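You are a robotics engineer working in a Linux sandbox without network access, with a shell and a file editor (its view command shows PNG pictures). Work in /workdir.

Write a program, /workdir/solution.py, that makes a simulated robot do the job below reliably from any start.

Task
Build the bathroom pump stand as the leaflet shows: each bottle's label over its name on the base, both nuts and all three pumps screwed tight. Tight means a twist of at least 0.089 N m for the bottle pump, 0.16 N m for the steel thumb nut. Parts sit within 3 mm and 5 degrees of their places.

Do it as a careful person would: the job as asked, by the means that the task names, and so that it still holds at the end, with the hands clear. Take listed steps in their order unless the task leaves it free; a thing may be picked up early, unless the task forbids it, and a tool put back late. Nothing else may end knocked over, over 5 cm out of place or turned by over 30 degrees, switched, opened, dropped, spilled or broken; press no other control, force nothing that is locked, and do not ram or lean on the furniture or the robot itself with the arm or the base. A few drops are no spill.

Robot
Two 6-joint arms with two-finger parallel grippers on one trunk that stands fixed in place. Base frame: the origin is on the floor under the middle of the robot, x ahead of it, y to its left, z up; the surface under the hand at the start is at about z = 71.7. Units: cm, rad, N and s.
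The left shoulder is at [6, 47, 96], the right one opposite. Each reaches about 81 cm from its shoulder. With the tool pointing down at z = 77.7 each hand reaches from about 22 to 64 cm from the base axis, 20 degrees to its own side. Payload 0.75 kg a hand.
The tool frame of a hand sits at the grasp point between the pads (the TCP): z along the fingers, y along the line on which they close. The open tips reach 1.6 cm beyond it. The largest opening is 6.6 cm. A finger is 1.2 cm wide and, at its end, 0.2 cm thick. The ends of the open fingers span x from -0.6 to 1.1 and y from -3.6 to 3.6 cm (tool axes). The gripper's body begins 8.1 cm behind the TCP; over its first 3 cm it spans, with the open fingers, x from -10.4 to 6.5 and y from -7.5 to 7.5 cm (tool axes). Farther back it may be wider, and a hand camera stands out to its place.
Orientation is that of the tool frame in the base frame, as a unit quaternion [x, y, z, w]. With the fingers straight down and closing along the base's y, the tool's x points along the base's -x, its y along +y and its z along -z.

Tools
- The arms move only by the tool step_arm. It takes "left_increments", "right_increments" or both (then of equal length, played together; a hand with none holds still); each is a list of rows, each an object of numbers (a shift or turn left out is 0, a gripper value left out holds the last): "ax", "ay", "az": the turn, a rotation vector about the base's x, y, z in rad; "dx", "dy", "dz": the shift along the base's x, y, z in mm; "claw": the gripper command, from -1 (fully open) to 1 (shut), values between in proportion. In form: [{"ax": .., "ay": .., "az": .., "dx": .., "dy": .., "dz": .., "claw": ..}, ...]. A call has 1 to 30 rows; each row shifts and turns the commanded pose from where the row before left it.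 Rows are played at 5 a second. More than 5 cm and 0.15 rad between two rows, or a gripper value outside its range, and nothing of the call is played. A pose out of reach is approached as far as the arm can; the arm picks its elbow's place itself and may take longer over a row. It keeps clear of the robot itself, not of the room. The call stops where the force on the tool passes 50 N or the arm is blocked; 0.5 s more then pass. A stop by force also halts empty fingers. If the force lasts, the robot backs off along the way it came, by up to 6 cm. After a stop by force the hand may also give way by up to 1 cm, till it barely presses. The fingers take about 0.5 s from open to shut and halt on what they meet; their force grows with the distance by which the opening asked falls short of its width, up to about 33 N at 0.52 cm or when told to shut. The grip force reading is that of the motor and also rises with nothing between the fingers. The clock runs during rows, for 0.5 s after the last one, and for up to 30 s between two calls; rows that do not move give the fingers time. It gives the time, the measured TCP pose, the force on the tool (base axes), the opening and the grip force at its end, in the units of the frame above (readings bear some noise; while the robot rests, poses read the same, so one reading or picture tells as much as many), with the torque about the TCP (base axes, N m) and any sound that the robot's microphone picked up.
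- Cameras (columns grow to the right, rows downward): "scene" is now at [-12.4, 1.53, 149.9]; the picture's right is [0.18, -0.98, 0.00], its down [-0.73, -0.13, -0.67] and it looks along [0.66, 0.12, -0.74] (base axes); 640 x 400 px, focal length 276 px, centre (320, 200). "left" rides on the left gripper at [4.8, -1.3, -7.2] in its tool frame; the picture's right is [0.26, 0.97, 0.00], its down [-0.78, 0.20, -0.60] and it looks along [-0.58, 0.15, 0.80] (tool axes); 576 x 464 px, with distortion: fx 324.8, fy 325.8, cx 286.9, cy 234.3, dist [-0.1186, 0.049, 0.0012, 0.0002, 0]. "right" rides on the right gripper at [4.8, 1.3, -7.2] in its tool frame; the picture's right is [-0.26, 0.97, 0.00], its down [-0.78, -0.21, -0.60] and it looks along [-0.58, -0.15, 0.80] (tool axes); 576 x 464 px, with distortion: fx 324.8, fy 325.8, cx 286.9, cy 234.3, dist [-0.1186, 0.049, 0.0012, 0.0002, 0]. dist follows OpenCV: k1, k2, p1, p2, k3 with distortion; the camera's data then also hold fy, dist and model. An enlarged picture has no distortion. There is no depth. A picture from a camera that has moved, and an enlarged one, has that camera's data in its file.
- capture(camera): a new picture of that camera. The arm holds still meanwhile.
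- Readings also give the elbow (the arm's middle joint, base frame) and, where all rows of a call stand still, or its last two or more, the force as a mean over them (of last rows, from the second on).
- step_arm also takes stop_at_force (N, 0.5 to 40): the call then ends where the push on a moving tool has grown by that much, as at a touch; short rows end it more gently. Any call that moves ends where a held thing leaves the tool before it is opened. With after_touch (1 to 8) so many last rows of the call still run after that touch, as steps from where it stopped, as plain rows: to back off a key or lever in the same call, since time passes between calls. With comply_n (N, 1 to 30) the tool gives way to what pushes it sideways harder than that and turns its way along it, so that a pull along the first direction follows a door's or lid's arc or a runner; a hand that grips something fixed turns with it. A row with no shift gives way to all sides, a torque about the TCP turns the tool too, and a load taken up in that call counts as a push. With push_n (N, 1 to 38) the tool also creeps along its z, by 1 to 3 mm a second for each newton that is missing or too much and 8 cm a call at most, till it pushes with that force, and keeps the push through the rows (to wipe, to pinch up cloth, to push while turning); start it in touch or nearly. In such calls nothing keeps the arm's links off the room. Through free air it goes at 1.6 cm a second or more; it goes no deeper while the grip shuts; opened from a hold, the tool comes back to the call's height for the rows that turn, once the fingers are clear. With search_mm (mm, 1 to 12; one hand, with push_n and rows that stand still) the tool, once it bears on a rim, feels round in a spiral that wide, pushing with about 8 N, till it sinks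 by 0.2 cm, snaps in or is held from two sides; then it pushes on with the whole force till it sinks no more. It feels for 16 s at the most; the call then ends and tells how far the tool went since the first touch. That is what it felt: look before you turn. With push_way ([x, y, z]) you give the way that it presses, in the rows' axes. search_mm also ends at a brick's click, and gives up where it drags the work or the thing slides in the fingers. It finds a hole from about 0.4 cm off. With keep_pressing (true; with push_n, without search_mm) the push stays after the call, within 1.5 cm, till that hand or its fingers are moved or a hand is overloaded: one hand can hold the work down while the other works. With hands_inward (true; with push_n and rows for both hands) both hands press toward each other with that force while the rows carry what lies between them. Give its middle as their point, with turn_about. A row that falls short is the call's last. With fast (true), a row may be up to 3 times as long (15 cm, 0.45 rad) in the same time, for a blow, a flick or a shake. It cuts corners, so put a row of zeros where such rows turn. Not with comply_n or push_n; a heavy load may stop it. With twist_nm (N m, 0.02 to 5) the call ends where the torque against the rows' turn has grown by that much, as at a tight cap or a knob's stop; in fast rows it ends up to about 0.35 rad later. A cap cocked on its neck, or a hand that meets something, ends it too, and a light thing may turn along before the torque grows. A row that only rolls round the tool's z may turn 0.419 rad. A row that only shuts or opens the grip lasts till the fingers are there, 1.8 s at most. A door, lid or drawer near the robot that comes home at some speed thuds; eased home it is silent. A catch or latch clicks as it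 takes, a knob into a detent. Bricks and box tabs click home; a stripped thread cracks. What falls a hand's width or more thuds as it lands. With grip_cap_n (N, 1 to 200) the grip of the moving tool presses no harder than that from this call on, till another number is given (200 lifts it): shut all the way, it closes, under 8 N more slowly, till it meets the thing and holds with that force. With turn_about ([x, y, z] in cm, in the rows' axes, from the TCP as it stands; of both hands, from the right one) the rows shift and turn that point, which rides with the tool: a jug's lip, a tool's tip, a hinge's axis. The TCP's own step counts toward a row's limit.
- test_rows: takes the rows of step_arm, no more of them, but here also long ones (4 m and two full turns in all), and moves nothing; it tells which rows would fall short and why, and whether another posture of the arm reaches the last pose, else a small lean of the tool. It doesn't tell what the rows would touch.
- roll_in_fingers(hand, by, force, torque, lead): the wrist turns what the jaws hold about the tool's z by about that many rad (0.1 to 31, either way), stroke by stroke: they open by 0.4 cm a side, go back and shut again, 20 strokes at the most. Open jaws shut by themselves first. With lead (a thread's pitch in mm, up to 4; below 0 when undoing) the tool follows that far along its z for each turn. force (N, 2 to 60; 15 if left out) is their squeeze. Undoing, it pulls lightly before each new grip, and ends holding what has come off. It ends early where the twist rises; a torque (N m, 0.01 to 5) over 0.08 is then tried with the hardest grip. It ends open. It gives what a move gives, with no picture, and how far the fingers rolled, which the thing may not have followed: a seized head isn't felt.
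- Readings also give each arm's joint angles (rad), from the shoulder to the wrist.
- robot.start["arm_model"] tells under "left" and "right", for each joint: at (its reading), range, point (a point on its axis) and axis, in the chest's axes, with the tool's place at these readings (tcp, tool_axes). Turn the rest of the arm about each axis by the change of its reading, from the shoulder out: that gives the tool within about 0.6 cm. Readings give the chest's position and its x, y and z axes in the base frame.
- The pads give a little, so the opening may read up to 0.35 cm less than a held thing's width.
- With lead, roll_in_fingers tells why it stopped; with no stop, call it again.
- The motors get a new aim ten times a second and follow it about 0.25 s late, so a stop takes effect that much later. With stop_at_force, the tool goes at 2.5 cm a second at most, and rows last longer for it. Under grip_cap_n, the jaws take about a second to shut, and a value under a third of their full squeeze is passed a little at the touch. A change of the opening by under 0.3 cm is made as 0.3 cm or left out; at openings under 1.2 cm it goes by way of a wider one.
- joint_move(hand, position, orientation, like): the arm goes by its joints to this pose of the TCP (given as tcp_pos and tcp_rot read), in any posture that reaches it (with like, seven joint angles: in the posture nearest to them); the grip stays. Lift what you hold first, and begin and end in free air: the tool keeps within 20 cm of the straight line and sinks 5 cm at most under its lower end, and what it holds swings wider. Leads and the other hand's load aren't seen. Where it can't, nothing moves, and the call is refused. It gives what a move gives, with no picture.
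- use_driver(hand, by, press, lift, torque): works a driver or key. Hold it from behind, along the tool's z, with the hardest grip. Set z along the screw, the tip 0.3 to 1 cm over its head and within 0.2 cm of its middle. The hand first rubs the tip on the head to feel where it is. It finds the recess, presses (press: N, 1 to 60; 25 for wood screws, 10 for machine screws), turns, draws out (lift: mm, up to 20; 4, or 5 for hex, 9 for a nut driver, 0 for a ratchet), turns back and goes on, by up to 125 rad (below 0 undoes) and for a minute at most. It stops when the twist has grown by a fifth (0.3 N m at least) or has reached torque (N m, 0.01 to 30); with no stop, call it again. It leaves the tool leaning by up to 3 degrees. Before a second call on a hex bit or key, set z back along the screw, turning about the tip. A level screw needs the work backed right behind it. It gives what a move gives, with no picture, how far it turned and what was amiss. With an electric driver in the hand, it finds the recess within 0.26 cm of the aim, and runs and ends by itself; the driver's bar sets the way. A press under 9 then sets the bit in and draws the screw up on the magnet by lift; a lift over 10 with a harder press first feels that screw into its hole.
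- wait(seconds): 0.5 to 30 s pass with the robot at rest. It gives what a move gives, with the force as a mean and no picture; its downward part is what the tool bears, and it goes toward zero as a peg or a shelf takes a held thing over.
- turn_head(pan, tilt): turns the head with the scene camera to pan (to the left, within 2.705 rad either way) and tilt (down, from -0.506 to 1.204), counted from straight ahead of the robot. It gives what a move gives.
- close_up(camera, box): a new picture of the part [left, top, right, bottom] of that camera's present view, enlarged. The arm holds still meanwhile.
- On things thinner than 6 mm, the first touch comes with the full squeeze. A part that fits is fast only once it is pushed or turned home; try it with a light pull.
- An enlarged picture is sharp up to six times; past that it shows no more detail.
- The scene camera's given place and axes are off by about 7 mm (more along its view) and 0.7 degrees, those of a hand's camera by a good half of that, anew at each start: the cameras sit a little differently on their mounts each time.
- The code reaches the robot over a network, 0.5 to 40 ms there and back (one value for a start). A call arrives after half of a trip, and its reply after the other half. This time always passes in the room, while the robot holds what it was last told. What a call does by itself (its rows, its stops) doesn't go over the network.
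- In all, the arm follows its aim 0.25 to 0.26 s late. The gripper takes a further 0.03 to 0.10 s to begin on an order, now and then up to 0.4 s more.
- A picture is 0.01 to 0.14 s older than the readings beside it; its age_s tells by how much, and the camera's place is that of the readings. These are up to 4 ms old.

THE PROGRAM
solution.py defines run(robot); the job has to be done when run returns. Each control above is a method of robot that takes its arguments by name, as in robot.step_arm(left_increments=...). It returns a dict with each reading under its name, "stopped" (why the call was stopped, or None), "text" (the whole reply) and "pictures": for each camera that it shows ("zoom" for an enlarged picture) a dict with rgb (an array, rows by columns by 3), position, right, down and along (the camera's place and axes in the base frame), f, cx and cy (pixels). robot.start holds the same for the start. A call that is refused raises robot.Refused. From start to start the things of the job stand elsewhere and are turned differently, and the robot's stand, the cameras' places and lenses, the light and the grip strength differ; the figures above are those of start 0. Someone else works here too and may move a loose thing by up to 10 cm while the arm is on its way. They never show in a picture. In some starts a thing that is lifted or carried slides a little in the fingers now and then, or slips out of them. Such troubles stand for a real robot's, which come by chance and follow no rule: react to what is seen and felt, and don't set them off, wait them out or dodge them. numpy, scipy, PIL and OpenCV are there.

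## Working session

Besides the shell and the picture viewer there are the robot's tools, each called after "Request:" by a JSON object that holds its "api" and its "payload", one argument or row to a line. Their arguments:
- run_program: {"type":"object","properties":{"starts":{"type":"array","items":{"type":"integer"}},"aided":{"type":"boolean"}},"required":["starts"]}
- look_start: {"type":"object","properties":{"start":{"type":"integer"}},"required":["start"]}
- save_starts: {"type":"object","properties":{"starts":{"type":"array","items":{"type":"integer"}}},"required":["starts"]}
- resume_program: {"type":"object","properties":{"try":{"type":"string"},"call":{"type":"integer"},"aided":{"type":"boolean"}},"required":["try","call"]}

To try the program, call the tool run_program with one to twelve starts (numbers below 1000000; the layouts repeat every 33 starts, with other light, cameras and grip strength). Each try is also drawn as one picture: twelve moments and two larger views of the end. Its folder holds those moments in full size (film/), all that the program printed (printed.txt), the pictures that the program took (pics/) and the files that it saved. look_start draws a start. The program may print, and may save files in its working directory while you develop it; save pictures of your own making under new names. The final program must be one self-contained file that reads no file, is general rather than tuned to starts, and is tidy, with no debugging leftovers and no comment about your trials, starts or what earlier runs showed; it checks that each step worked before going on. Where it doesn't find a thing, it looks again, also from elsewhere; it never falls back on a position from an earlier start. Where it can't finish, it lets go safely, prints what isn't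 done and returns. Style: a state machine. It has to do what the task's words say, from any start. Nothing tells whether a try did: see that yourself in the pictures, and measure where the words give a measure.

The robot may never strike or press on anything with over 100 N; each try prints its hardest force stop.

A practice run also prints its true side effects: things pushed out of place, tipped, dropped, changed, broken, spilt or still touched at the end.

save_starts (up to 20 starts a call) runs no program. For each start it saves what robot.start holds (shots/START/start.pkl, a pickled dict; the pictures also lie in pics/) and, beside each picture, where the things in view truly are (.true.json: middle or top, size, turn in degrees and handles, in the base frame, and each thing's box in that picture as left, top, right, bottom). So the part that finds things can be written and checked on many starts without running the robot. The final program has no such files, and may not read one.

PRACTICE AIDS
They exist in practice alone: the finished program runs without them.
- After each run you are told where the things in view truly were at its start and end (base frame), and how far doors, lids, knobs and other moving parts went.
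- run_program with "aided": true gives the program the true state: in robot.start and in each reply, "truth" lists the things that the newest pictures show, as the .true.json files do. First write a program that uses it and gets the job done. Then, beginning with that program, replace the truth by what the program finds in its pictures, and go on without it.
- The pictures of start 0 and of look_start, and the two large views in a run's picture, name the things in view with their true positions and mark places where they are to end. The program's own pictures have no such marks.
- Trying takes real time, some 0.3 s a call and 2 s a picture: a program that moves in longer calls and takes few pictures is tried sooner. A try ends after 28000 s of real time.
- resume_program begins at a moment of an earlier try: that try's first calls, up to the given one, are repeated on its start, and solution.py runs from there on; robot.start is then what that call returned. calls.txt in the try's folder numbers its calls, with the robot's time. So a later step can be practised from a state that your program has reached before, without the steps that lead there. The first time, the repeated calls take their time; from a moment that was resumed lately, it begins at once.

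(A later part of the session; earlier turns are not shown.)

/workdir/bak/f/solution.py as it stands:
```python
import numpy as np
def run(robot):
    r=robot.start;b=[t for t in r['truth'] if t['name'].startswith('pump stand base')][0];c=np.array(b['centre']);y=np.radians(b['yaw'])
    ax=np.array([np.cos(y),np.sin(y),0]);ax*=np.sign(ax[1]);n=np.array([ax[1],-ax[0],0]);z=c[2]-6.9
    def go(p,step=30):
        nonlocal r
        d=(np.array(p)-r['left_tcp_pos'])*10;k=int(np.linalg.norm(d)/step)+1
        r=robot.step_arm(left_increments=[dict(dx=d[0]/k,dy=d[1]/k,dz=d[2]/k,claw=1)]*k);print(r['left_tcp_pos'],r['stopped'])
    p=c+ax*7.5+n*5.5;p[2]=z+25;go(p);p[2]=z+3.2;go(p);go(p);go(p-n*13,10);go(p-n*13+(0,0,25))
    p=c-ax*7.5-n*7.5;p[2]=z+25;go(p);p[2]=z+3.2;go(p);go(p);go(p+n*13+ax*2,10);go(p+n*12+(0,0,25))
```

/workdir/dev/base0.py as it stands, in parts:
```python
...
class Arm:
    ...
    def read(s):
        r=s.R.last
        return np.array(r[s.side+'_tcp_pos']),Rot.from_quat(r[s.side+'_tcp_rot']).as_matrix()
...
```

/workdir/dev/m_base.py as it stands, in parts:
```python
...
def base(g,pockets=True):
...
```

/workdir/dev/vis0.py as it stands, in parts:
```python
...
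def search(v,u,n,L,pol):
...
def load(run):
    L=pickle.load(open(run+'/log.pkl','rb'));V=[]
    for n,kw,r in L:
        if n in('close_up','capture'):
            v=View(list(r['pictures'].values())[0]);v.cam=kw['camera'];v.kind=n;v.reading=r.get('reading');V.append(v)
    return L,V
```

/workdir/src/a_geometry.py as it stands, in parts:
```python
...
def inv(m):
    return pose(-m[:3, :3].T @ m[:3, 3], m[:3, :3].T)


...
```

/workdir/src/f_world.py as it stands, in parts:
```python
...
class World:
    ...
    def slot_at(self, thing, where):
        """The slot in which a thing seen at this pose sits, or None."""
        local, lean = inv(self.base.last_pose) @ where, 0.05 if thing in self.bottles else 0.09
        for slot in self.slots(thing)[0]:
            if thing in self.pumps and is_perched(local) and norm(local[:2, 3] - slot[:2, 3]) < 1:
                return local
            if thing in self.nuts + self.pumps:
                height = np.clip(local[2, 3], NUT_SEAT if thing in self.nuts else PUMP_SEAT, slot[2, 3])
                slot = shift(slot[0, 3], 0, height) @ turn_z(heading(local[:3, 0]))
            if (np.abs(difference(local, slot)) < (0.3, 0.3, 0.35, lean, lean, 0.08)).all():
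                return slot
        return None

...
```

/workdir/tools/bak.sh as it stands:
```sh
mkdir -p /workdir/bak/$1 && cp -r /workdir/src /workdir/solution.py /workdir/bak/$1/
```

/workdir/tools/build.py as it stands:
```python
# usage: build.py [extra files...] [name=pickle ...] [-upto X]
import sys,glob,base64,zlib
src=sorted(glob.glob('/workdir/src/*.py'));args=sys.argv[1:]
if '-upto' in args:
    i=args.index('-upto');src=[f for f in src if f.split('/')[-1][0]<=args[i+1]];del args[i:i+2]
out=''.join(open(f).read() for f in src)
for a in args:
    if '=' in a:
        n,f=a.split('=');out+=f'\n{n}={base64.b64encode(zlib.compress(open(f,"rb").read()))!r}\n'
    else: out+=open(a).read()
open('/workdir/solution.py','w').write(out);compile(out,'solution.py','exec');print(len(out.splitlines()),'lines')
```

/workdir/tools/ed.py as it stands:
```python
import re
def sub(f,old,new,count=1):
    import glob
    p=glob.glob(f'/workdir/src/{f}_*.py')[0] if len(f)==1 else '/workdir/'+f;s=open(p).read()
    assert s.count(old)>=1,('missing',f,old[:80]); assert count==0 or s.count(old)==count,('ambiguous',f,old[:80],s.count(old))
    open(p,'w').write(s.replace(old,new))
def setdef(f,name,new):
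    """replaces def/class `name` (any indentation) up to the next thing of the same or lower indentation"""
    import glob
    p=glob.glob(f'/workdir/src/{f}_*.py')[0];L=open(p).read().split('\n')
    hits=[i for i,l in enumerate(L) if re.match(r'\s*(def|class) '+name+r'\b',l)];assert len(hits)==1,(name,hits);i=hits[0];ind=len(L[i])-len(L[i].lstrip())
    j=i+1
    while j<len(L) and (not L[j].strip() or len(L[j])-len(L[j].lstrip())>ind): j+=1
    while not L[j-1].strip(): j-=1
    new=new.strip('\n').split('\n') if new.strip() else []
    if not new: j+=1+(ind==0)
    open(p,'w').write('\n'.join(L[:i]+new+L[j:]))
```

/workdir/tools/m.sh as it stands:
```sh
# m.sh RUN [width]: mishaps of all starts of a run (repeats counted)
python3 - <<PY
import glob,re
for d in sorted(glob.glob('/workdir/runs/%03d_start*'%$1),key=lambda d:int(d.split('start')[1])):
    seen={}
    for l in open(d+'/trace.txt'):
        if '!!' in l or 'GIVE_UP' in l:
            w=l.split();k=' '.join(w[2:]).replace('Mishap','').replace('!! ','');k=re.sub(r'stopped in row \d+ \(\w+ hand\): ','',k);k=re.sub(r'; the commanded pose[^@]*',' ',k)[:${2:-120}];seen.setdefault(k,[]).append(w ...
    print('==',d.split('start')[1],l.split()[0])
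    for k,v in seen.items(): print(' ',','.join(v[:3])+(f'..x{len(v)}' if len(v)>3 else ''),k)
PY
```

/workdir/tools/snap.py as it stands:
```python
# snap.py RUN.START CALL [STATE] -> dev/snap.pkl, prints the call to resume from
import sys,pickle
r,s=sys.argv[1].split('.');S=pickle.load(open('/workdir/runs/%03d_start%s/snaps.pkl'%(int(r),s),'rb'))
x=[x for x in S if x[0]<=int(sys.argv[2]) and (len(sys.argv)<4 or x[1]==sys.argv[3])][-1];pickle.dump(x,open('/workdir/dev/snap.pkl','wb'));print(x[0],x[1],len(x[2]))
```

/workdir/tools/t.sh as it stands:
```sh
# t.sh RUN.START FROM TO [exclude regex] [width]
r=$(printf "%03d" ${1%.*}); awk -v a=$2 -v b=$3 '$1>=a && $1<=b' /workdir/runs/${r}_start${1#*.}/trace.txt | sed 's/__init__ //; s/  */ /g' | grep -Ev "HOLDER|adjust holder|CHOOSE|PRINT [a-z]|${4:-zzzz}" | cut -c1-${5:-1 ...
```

Request:
{"api": "resume_program", "payload": {
  "try": "038_start12",
  "call": 502,
  "aided": true
}}

```text
start 12: the program ran to its end; ended at 880 s after 221 calls; force stops 0; side effects: pumps nut0 on the floor; picture: runs/039_start12/film.png
truly, at the start (base frame, cm): pump stand base middle [37.4, 5.2, 78.6], turned -96.0 degrees; square shampoo bottle middle [53.1, 40.1, 78.4], turned -52.0 degrees; square conditioner bottle middle [24.5, 24.6, 78.4], turned 110.0 degrees; square body wash bottle middle [38.8, 33.0, 78.4], turned -154.0 degrees; collar plate middle [48.4, 1.5, 73.5], turned -96.0 degrees; bottle pump middle [33.7, -18.2, 73.2], turned 105.0 degrees; bottle pump middle [32.6, -57.6, 73.2], turned 142.0 degrees; bottle pump middle [28.7, -18.2, 73.2], turned -87.0 degrees; steel thumb nut middle [45.5, -28.5, 72.4], turned 162.0 degrees; steel thumb nut middle [36.5, -21.9, 72.4], turned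 114.0 degrees; pump stand leaflet middle [63.2, -23.7, 84.9], turned -99.0 degrees; wooden pump holder middle [27.7, -44.3, 82.9], turned 91.0 degrees; wooden plate rest middle [48.4, 1.5, 72.5], turned -96.0 degrees
truly, at the end (base frame, cm): pump stand base middle [37.4, 5.1, 78.6], turned -96.0 degrees; square shampoo bottle middle [38.1, 11.2, 79.2], turned -96.0 degrees; square conditioner bottle middle [37.4, 5.1, 79.2], turned -96.0 degrees; square body wash bottle middle [36.7, -1.1, 79.2], turned -97.0 degrees; collar plate middle [37.5, 5.0, 84.0], turned -96.0 degrees; bottle pump middle [20.8, -15.1, 73.8], turned 48.0 degrees; bottle pump middle [32.6, -57.6, 73.2], turned 142.0 degrees; steel thumb nut middle [36.1, -6.3, 84.9], turned 8.0 degrees; wooden pump holder middle [27.7, -44.3, 82.9], turned 91.0 degrees
calls 723 clock 880 cpu 195 mishaps 6 PRINT Not done: the nut isn't in place; the pump isn't in place; the pump isn't in place; the pump isn't in place
```

```bash
cd /workdir && sh tools/t.sh 39.12 502 560 'fit<|lower|twist|steer|press|find|CHOOSE|fit_mounted|PRINT|see_stand' 150 | head -20; sh tools/m.sh 39
```

```text
 502 524 EXAMINE nut0
 506 528 examine nut0 None w0.00 frontTrue 
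 506 528 !! EXAMINE nut0 Mishap("the nut isn't where it was thought") @ examine
 506 528 RECOVER nut0
 507 531 REVIEW nut0
 516 531 EXAMINE pump0
 520 542 examine pump0 (23.48,-15.83,73.50 y0.0 t100.5) ERR[ 0.01 -0.02 0.09] y48 t100 w0.00 frontTrue cpu7
 520 542 EXPLORE nut0
 522 552 EXPLORE nut0
 524 559 EXPLORE pump1
 526 563 EXPLORE nut0
 528 569 EXPLORE nut0
 530 574 EXAMINE nut0
 534 581 examine nut0 None w0.00 frontTrue 
 534 581 !! EXAMINE nut0 Mishap("the nut isn't where it was thought") @ examine
 534 581 RECOVER nut0
 535 583 REVIEW nut0
 544 583 EXPLORE pump1
 546 591 EXPLORE nut0
 548 597 EXPLORE nut0
== 12 723
  506,534,583..x4 EXAMINE nut0 ("the nut isn't where it was thought") @ examine
  555,678 EXAMINE pump1 ("the pump isn't where it was thought") @ examine
  723 GIVE_UP nut0
```

```bash
cd /workdir && python3 - <<'E'
import pickle
s,L=pickle.load(open('runs/039_start12/log.pkl','rb'));print(s['clock'],s['right_tcp_pos'],s['right_gripper_width'],[(t['name'][:11],t['centre'],t['tilt']) for t in s['truth'] if 'nut' in t['name'] or 'bottle pump' in t['name']])
for x in L[:5]: print(x[0],x[1],x[3].get('right_tcp_pos'),x[3].get('stopped'),[(t['name'][:11],t['centre']) for t in x[3].get('truth',[]) if 'nut' in t['name'] or 'bottle pump' in t['name']])
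s,L=pickle.load(open('runs/038_start12/log.pkl','rb'))
for x in L:
    if 502<=x[0]<=505: print(x[0],x[1],x[3].get('clock'),x[3].get('right_tcp_pos'))
E
sed -n '440,447p;464,470p' runs/039_start12/calls.txt | cut -c1-100; sed -n '464,470p' runs/038_start12/calls.txt | cut -c1-100
```

```text
523.7 [40.13, -36.3, 77.84] 4.56 [('bottle pump', [20.8, -15.1, 73.8], 100), ('bottle pump', [32.6, -57.6, 73.2], 90), ('bottle pump', [17.6, -17.6, 73.1], 88), ('steel thumb', [65.2, 105.6, 0.9], 90), ('steel thumb', [36.1, -6.3, 84.9], 0)]
503 step_arm [38.62, -33.4, 84.81] None [('bottle pump', [20.8, -15.1, 73.8]), ('bottle pump', [32.6, -57.6, 73.2]), ('bottle pump', [17.6, -17.6, 73.1]), ('steel thumb', [65.2, 105.6, 0.9]), ('steel thumb', [36.1, -6.3, 84.9])]
504 close_up None None [('bottle pump', [20.8, -15.1, 73.8]), ('bottle pump', [32.6, -57.6, 73.2]), ('bottle pump', [17.6, -17.6, 73.1]), ('steel thumb', [65.2, 105.6, 0.9]), ('steel thumb', [36.1, -6.3, 84.9])]
505 step_arm [43.73, -45.5, 85.19] None [('bottle pump', [20.8, -15.1, 73.8]), ('bottle pump', [32.6, -57.6, 73.2]), ('bottle pump', [17.6, -17.6, 73.1]), ('steel thumb', [65.2, 105.6, 0.9]), ('steel thumb', [36.1, -6.3, 84.9])]
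506 close_up None None [('bottle pump', [20.8, -15.1, 73.8]), ('bottle pump', [32.6, -57.6, 73.2]), ('bottle pump', [17.6, -17.6, 73.1]), ('steel thumb', [65.2, 105.6, 0.9]), ('steel thumb', [36.1, -6.3, 84.9])]
507 step_arm [17.25, -59.91, 108.01] None [('bottle pump', [20.8, -15.1, 73.8]), ('bottle pump', [32.6, -57.6, 73.2]), ('bottle pump', [17.6, -17.6, 73.1]), ('steel thumb', [65.2, 105.6, 0.9]), ('steel thumb', [36.1, -6.3, 84.9])]
502 step_arm 524.0 [40.25, -36.43, 76.82]
503 step_arm 525.5 [38.72, -33.53, 83.81]
504 close_up None None
505 step_arm 528.5 [44.22, -34.71, 84.28]
440 451.6 s step_arm
441 453.7 s step_arm
442 453.7 s close_up
443 454.9 s step_arm
444 455.8 s step_arm
445 458.9 s step_arm
446 459.0 s close_up
447 459.0 s close_up
464 478.1 s step_arm
465 479.0 s step_arm
466 481.3 s step_arm
467 482.1 s step_arm
468 486.4 s step_arm
469 486.4 s close_up
470 486.5 s close_up
464 478.1 s step_arm
465 479.0 s step_arm
466 481.4 s step_arm
467 482.3 s step_arm
468 486.7 s step_arm
469 486.7 s close_up
470 486.7 s close_up
```

```bash
cd /workdir; python3 tools/snap.py 37.12 445 REVIEW; python3 tools/build.py SNAP=dev/snap.pkl dev/trace.py
```

```text
445 REVIEW 115088
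3009 lines
```

Request:
{"api": "resume_program", "payload": {
  "try": "037_start12",
  "call": 445,
  "aided": true
}}

```text
start 12: the program ran to its end; ended at 1200 s after 749 calls; force stops 0; side effects: none; picture: runs/040_start12/film.png
truly, at the start (base frame, cm): pump stand base middle [37.4, 5.2, 78.6], turned -96.0 degrees; square shampoo bottle middle [53.1, 40.1, 78.4], turned -52.0 degrees; square conditioner bottle middle [24.5, 24.6, 78.4], turned 110.0 degrees; square body wash bottle middle [38.8, 33.0, 78.4], turned -154.0 degrees; collar plate middle [48.4, 1.5, 73.5], turned -96.0 degrees; bottle pump middle [33.7, -18.2, 73.2], turned 105.0 degrees; bottle pump middle [32.6, -57.6, 73.2], turned 142.0 degrees; bottle pump middle [28.7, -18.2, 73.2], turned -87.0 degrees; steel thumb nut middle [45.5, -28.5, 72.4], turned 162.0 degrees; steel thumb nut middle [36.5, -21.9, 72.4], turned 114.0 degrees; pump stand leaflet middle [63.2, -23.7, 84.9], turned -99.0 degrees; wooden pump holder middle [27.7, -44.3, 82.9], turned 91.0 degrees; wooden plate rest middle [48.4, 1.5, 72.5], turned -96.0 degrees
truly, at the end (base frame, cm): pump stand base middle [36.9, 5.4, 78.6], turned -96.0 degrees; square shampoo bottle middle [37.6, 11.5, 79.2], turned -97.0 degrees; square conditioner bottle middle [36.9, 5.4, 79.2], turned -97.0 degrees; square body wash bottle middle [36.3, -0.8, 79.2], turned -97.0 degrees; collar plate middle [37.0, 5.3, 84.0], turned -96.0 degrees; bottle pump middle [36.2, 5.4, 81.9], turned -96.0 degrees; bottle pump middle [36.9, 11.6, 81.9], turned -94.0 degrees; bottle pump middle [35.6, -0.7, 81.9], turned -96.0 degrees; steel thumb nut middle [38.1, 16.8, 84.9], turned 157.0 degrees;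 steel thumb nut middle [35.7, -6.1, 84.9], turned 9.0 degrees; wooden pump holder middle [27.7, -44.3, 82.9], turned 91.0 degrees
calls 1194 clock 1199 cpu 60 mishaps 1 PRINT The pump stand is built.
```

```bash
cd /workdir && sh tools/t.sh 40.12 445 540 'fit<|lower|twist|steer|press|find|CHOOSE|fit_mounted|PRINT|see_stand|REVIEW|RECOVER|EXAMINE nut0$|GRASP nut0$|CARRY nut0$' 130 | head -24; sh tools/m.sh 40
```

```text
 458 466 examine nut0 (45.48,-24.74,73.07 y-172.8 t180.0) ERR[ 0.18 0.06 -0.03] y-134 t180 w0.00 frontTrue 
 458 466 route nut0 r w2.4 t40 o2.2 c0.2 @45,-25 -> r w2.4 t40 o2.2 c0.3 @41,-39 cpu4
 461 474 adjust nut0 True (45.49,-24.70,73.09 y14.7 t179.8) ERR[ 0.2 0.1 -0.01] y-134 t180 
 467 481 set_opening right 0.0 -> 2.38 grip33.1 
 469 483 see_load (45.55,-24.53,76.94 y-11.6 t179.1) ERR[0.06 0.07 0.14] y-133 t180 open2.38 
 471 486 see_load (41.04,-39.17,86.22 y-90.0 t98.7) ERR[0.24 0.04 0.02] y-8 t99 open2.38 
 471 486 SET_DOWN nut0
 473 490 RELEASE nut0
 480 498 examine nut0 (40.63,-38.91,72.88 y-89.3 t90.5) ERR[ 0.24 0.09 -0.02] y0 t90 w0.00 frontTrue 
 480 498 route nut0 r w2.4 t36 o2.2 c0.5 @41,-39 -> r w2.4 t55 o0.8 c1.6 slot-12 
 483 501 adjust nut0 True (40.68,-39.04,72.88 y-89.3 t90.5) ERR[ 0.29 -0.04 -0.02] y0 t90 
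 486 505 set_opening right 0.0 -> 2.38 grip32.7 
 488 508 see_load (40.72,-39.18,85.88 y-89.6 t91.1) ERR[ 0.23 -0.18 0.07] y0 t90 open2.38 
 490 513 see_load (38.36,16.79,87.70 y23.9 t0.2) ERR[-0.15 -0.11 0.2 ] y165 t0 open2.38 
 490 513 SEAT nut0
 494 515 see_load (38.71,16.35,86.32 y23.6 t0.1) ERR[-0.19 -0.15 0.22] y165 t0 open2.38 
 504 523 see_load (38.50,16.69,86.75 y23.6 t1.9) ERR[-0.18 -0.11 0.15] y166 t2 open2.38 
 512 529 RELEASE nut0
 517 533 GRIP nut0
 517 533 stroke nut0 l w2.4 t0 o1.4 c0.0 slot-12 [-0.1 5.6] for [6.28] 
 535 554 TURN nut0
 536 554 set_opening left 0.0 -> 2.34 grip33.0 
== 12 1194
  1075 GRIP pump2 ("the pump isn't on its thread") @ grip
```

```bash
cd /workdir && sh tools/t.sh 40.12 1066 1100 'fit<[fs]|lower|twist|steer|press|find|CHOOSE|PRINT|see_stand|RECOVER' 150 | head -24; echo; sh tools/t.sh 37.0 622 642 'fit<|find|CHOOSE|PRINT|see_stand|RECOVER' 170 | tail -14;  sed -n '/^class Arm/,/def set_opening/p' src/e_arm.py | sed -n '/def slack/,$p'
```

```text
1067 1091 RELEASE pump2
1072 1095 fit<_fit_mounted> PUMP_BODY q0.68 n168 d[-0.17 0.02 0.18|-0.7 -0.0 -0.0] 
1072 1095 fit<_fit_mounted> PUMP_BODY q0.46 n168 d[-0.06 0.04 0.33|-1.1 0.6 -0.0] 
1072 1095 fit<_fit_mounted> PUMP_BODY q0.68 n168 d[-0.17 0.02 0.18|-0.7 -0.1 -0.0] 
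1072 1095 fit<_fit_mounted> PUMP_BODY q0.59 n168 d[0.10 0.00 -0.21|0.4 2.0 0.0] 
1072 1095 fit<_fit_mounted> PUMP_BODY q0.65 n169 d[-0.17 0.18 0.04|-2.9 1.1 -0.0] 
1072 1095 fit<_fit_mounted> PUMP_BODY q0.25 n169 d[0.06 0.09 -0.07|-0.3 -0.1 -0.0] 
1072 1095 fit<_fit_mounted> PUMP_BODY q0.20 n169 d[0.05 0.08 -0.03|0.2 -0.7 -0.0] 
1072 1095 fit<_fit_mounted> PUMP_BODY q0.25 n167 d[-0.10 0.10 0.05|0.9 0.3 -0.0] 
1072 1095 fit<_fit_mounted> PUMP_BODY q0.35 n172 d[-0.05 -0.05 -0.00|-0.3 0.6 -0.0] 
1072 1095 fit<_fit_mounted> PUMP_BODY q0.21 n169 d[0.00 -0.06 0.05|-0.0 0.1 0.0] 
1072 1095 fit<_fit_mounted> PUMP_BODY q0.41 n167 d[-0.06 -0.20 -0.00|1.2 0.6 0.0] 
1072 1095 fit<_fit_mounted> PUMP q0.71 n188 d[-0.07 0.00 0.11|0.2 0.2 -0.5] 
1072 1095 fit_mounted pump2 (-6.24,-0.24,13.94 y1.2 t0.5) TRUE z13.7 y2 t0 
1072 1095 GRIP pump2
1072 1095 stroke pump2 l w3.0 t0 o1.4 c0.0 slot-6 [-2.1 3.6] for [6.28] 
1075 1097 fit<_fit_mounted> PUMP_BODY q0.69 n170 d[-0.04 0.04 0.02|-0.0 0.5 0.0] 
1075 1097 fit<_fit_mounted> PUMP_BODY q0.45 n170 d[-0.06 0.04 -0.01|0.1 0.5 -0.0] 
1075 1097 fit<_fit_mounted> PUMP_BODY q0.74 n169 d[-0.01 0.03 0.27|-0.3 0.4 -0.0] 
1075 1097 fit<_fit_mounted> PUMP_BODY q0.56 n160 d[0.09 0.02 0.11|2.2 1.5 0.0] 
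1075 1097 fit<_fit_mounted> PUMP_BODY q0.46 n163 d[0.03 0.19 -0.06|-1.5 0.5 -0.0] 
1075 1097 fit<_fit_mounted> PUMP_BODY q0.23 n172 d[0.06 0.17 -0.07|-0.0 0.6 -0.0] 
1075 1097 fit<_fit_mounted> PUMP_BODY q0.23 n172 d[0.03 0.11 -0.12|0.1 0.4 -0.0] 
1075 1097 fit<_fit_mounted> PUMP_BODY q0.32 n172 d[-0.25 0.04 0.03|0.1 0.0 0.0] 

 623 690 fit_mounted pump0 (0.01,-0.16,13.83 y37.8 t1.4) TRUE z13.7 y37 t0 
 624 693 steer 0 steps, miss d[-0.04 -0.14 -0.05|-0.4 -0.2 0.2] 
 629 698 steer 4 steps, miss d[-0.08 -0.02 -0.31|-0.3 0.3 0.1] 
 632 701 steer 3 steps, miss d[-0.04 -0.05 0.11|-0.3 0.2 0.1] 
 632 701 LIFT pump0
 633 702 set_opening right 0.0 -> 2.92 grip32.3 
 634 704 press miss d[0.02 0.13 0.22|1.5 -0.9 -0.0] F[9.0, 22.2, 0.3] 
 634 704 lower to 1.70 at 1.92 
 637 705 twist 0.63 torque 0.10 z87.52 
 637 705 SEAT pump0
 639 705 !! SEAT pump0 Mishap('the arm has no straight way to its aim') @ line<pass_through<seat
 639 705 RELEASE pump0
```

```bash
cd /workdir && grep "^1075.*fit_mounted p" runs/040_start12/trace.txt; grep -h "fit_mounted pump.*TRUE" runs/037_*/trace.txt runs/040_*/trace.txt | python3 -c "
import sys,re,numpy as np
R=[]
for l in sys.stdin:
    m=re.search(r'\((\S+),(\S+),(\S+) y(\S+) t(\S+)\) TRUE z(\S+) y(\S+) t(\S+)',l)
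    if m: R.append([float(x) for x in m.groups()])
R=np.array(R);R=R[(R[:,5]>12)&(R[:,5]<14)];np.set_printoptions(precision=2,suppress=True)
for n,v in (('x',R[:,0]-np.round(R[:,0]/6.25)*6.25),('y',R[:,1]),('dz',R[:,2]-R[:,5]),('t',R[:,4])): print(n,len(v),np.percentile(v,[0,1,5,50,95,99,100]))
"; sed -n '/^class Arm/,/def set_opening/p' src/e_arm.py | sed -n '/def passable/,$p' | head -175
```

```text
1075   1097  fit_mounted pump2 (-6.29,-0.30,13.97 y2.0 t0.6) TRUE z13.7 y2 t0 
x 417 [-0.14 -0.12 -0.1   0.    0.1   0.13  0.17]
y 417 [-0.31 -0.29 -0.14 -0.01  0.1   0.17  0.19]
dz 417 [-0.32 -0.23 -0.13  0.01  0.14  0.27  0.57]
t 417 [0.1  0.2  0.4  1.   1.8  2.35 3.2 ]
    def passable(self, path):
        """Tells for each posture of a path whether it follows smoothly, and strains no joint's range anew."""
        smooth = np.abs(np.diff(path, axis=0, prepend=path[:1])).max(1) < 0.5
        return smooth & (self.slack(path) > np.minimum(self.slack(path[0]), 0) - 0.025).all(1)

    def line(self, a, b, length=1.0):
        """Joint angles that take the tool straight from pose a (left out) to b."""
        change = difference(b, a)
        count = int(max(norm(change[:3]) / length, norm(change[3:]) / 0.1)) + 1
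        path = self.inverse(np.array([nudged(a, change * k / count) for k in range(count + 1)]))
        if not self.passable(path).all():
            raise Mishap("the arm has no straight way to its aim")
        return list(path[1:])

    def fine_step(self, q, held, target, leeway):
        """Joint angles near q that bring the frame held in the hand to its target.

        The waist and the elbow stick and slip, so they are left out where the leeway (a nudge)
        allows it.
        """
        for joints in ([3, 4], [3, 4, 5], [1, 3, 4], [1, 3, 4, 5], [0, 1, 3, 4, 5], list(range(6))):
            result = q.copy()
            for _ in range(3):
                tool = self.forward(result)
                slope = self.jacobian(result)
                slope[:3] += np.cross(slope[3:].T, tool[:3, :3] @ held[:3, 3]).T
                miss = difference(target, tool @ held)
                result[joints] += np.linalg.lstsq(slope[:, joints] / leeway[:, None], miss / leeway)[0]
            if (np.abs(difference(target, self.forward(result) @ held)) < leeway).all():
                break
        if np.abs(result - q).max() > 0.5:
            raise Mishap("the arm has no way to its aim")
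        return result

    def steer(self, held, target, leeway, tolerance, tries):
        """In free air, corrects the arm till the held frame is sideways within the tolerance; gives its miss."""
        miss, stalled = difference(target, self.tool @ held), 0.0
        for _ in range(tries):
            if norm(miss[:2]) < tolerance and (np.abs(miss[2:]) < leeway[2:]).all():
                break
            step = self.fine_step(self.q, held, target, leeway) - self.q
            step[4] *= 0.5 if abs(step[4]) < 0.006 else 1
            self.follow(self.sweep(self.q, self.q + step, 1.2))
            miss = difference(target, self.tool @ held)
            stalled += miss[:3]
            if norm(stalled) > 2.4:
                raise Mishap("the hand is held back")
        return miss

    def press(self, held, target, leeway, length=0.4):
        """Leads the held frame toward a target that it may not get to; gives where it got."""
        start = self.true_joints(self.goal)
        self.follow(self.sweep(start, self.fine_step(start, held, target, leeway), length), free=False)
        return self.tool @ held

    def relax(self):
        """Stops pressing, so that the hand won't jump when it lets go."""
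        self.goal = self.reading
        self.follow([self.q], free=False, rest=0)

    def set_opening(self, width, **options):
```

```bash
cd /workdir && cat > /tmp/e.py <<'E'
exec(open('/workdir/tools/ed.py').read())
sub('f','''        local, lean = inv(self.base.last_pose) @ where, 0.05 if thing in self.bottles else 0.09
''','''        local, lean = inv(self.base.last_pose) @ where, 0.05 if thing in self.bottles else 0.09
        off = 0.5 if thing in self.pumps else 0.35
''')
sub('f','(0.3, 0.3, 0.35, lean, lean, 0.08)','(off, off, off, lean, lean, 0.08)')
E
python3 /tmp/e.py; cat > tools/sp.py <<'E'
# spout history per pump: true (z,yaw) after each stroke
import sys,re,glob
for f in sorted(glob.glob('/workdir/runs/%03d_start*/trace.txt'%int(sys.argv[1]))):
    H={};cur=None
    for l in open(f):
        m=re.search(r'fit_mounted (pump\d) \(.*TRUE z(\S+) y(\S+) t(\S+)',l)
        if m and float(m[2])>12:
            x=f'{m[2]}/{m[3]}';h=H.setdefault(m[1],[])
            if not h or h[-1]!=x: h.append(x)
        m=re.search(r'(TURN|LIFT) (pump\d)',l)
        if m: cur=m[2];H.setdefault(cur,[]).extend(['L']*(m[1]=='LIFT'))
        m=re.search(r' screw (\S+) (\S+) total (\S+)',l)
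        if m and cur: H[cur].append(f'[{m[3]}]')
    for k,h in H.items():
        last=[x for x in h if '/' in x][-1]
        if abs(float(last.split('/')[1]))>float(sys.argv[2]): print(f.split('/')[-2][9:],k,' '.join(h))
E
python3 tools/sp.py 37 4
```

```text
6 pump2 13.8/-120 L 13.8/0 [0.7] 13.8/-40 [3.9] 13.6/137 [7.0] 13.4/-40 [10.2] 13.2/137 [13.0] 13.0/-21
7 pump0 13.7/106 L 13.7/2 [4.0] 13.5/133 [7.2] 13.3/-50 [10.3] 13.1/132 [12.5] 13.0/7
7 pump2 13.7/95 L 13.7/1 [4.0] 13.5/132 [7.1] 13.3/-45 [10.3] 13.1/131 [13.0] 12.9/-16
9 pump2 13.7/-96 L 13.8/-4 L 13.7/3 [3.9] 13.5/139 [7.1] 13.3/-44 [10.2] 13.1/138 [12.9] 12.9/-15
```

```bash
cd /workdir && cat tools/tq.py | head -20; python3 tools/tq.py 37 | grep -E "^(6|7|9) .*pump|start(6|7|9)\b" | cut -c1-400 | head -12
```

```text
# tq.py RUN [starts]: last torques before each stop, with true turn of part and base
import sys,glob,re,pickle,numpy as np
w180=lambda a:(a+180)%360-180
for d in sorted(glob.glob('/workdir/runs/%03d_start*'%int(sys.argv[1])),key=lambda d:int(d.split('start')[1])):
    if sys.argv[2:] and d.split('start')[1] not in sys.argv[2:]: continue
    T=[];w='';L={x[0]:x for x in pickle.load(open(d+'/log.pkl','rb'))[1] if not isinstance(x[3],str)}
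    def tr(n,step,key,near):
        while n in L:
            r=L[n][3];c=[t for t in r.get('truth',[]) if t['name'].startswith(key)] if r['pictures'] else []
            if c:
                t=min(c,key=lambda t:np.linalg.norm(np.array(t['centre'][:2])-near))
                if key.startswith('pump') or np.linalg.norm(np.array(t['centre'][:2])-near)<3.5: return t['yaw']
            n+=step
        return np.nan
    for l in open(d+'/trace.txt'):
        p=l.split()
        if len(p)<4: continue
        if p[2]=='TURN': w=p[3];T=[];n0=int(p[0])
        if p[2]=='set_opening': side=p[3];g=p[7]
        if p[2]=='twist': T.append(float(p[5]))
6 796 pump0 12.6 T grip19.5 i0.12 base0 slip1 | 2 3 -2 5 10 16 41
6 984 pump1 12.7 T grip19.4 i0.12 base0 slip2 | -0 -0 3 3 10 35
6 1192 pump2 13.0 T grip19.4 i0.13 base0 slip4 | -1 0 -1 9 10 13 12 21 41
7 724 pump0 12.5 T grip19.3 i0.11 base0 slip0 | 1 -5 3 -3 3 13 14 18 21
7 902 pump1 12.7 T grip19.0 i0.12 base0 slip2 | -0 -1 -1 -1 -2 -3 7 9 42
7 1130 pump2 13.0 T grip19.2 i0.14 base0 slip6 | 0 -4 4 3 12 12 15 16 33
9 976 pump0 12.6 T grip19.1 i0.13 base0 slip1 | -5 4 3 4 2 6 13 13 34
9 1115 pump1 12.6 T grip18.9 i0.13 base0 slip2 | -0 5 1 2 2 4 11 10 34
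9 1380 pump2 12.9 T grip19.8 i0.13 base0 slip2 | -6 2 8 11 9 12 12 13 35
```

```bash
cd /workdir && python3 tools/build.py dev/trace.py && sh tools/bak.sh h
```

```text
3008 lines
```

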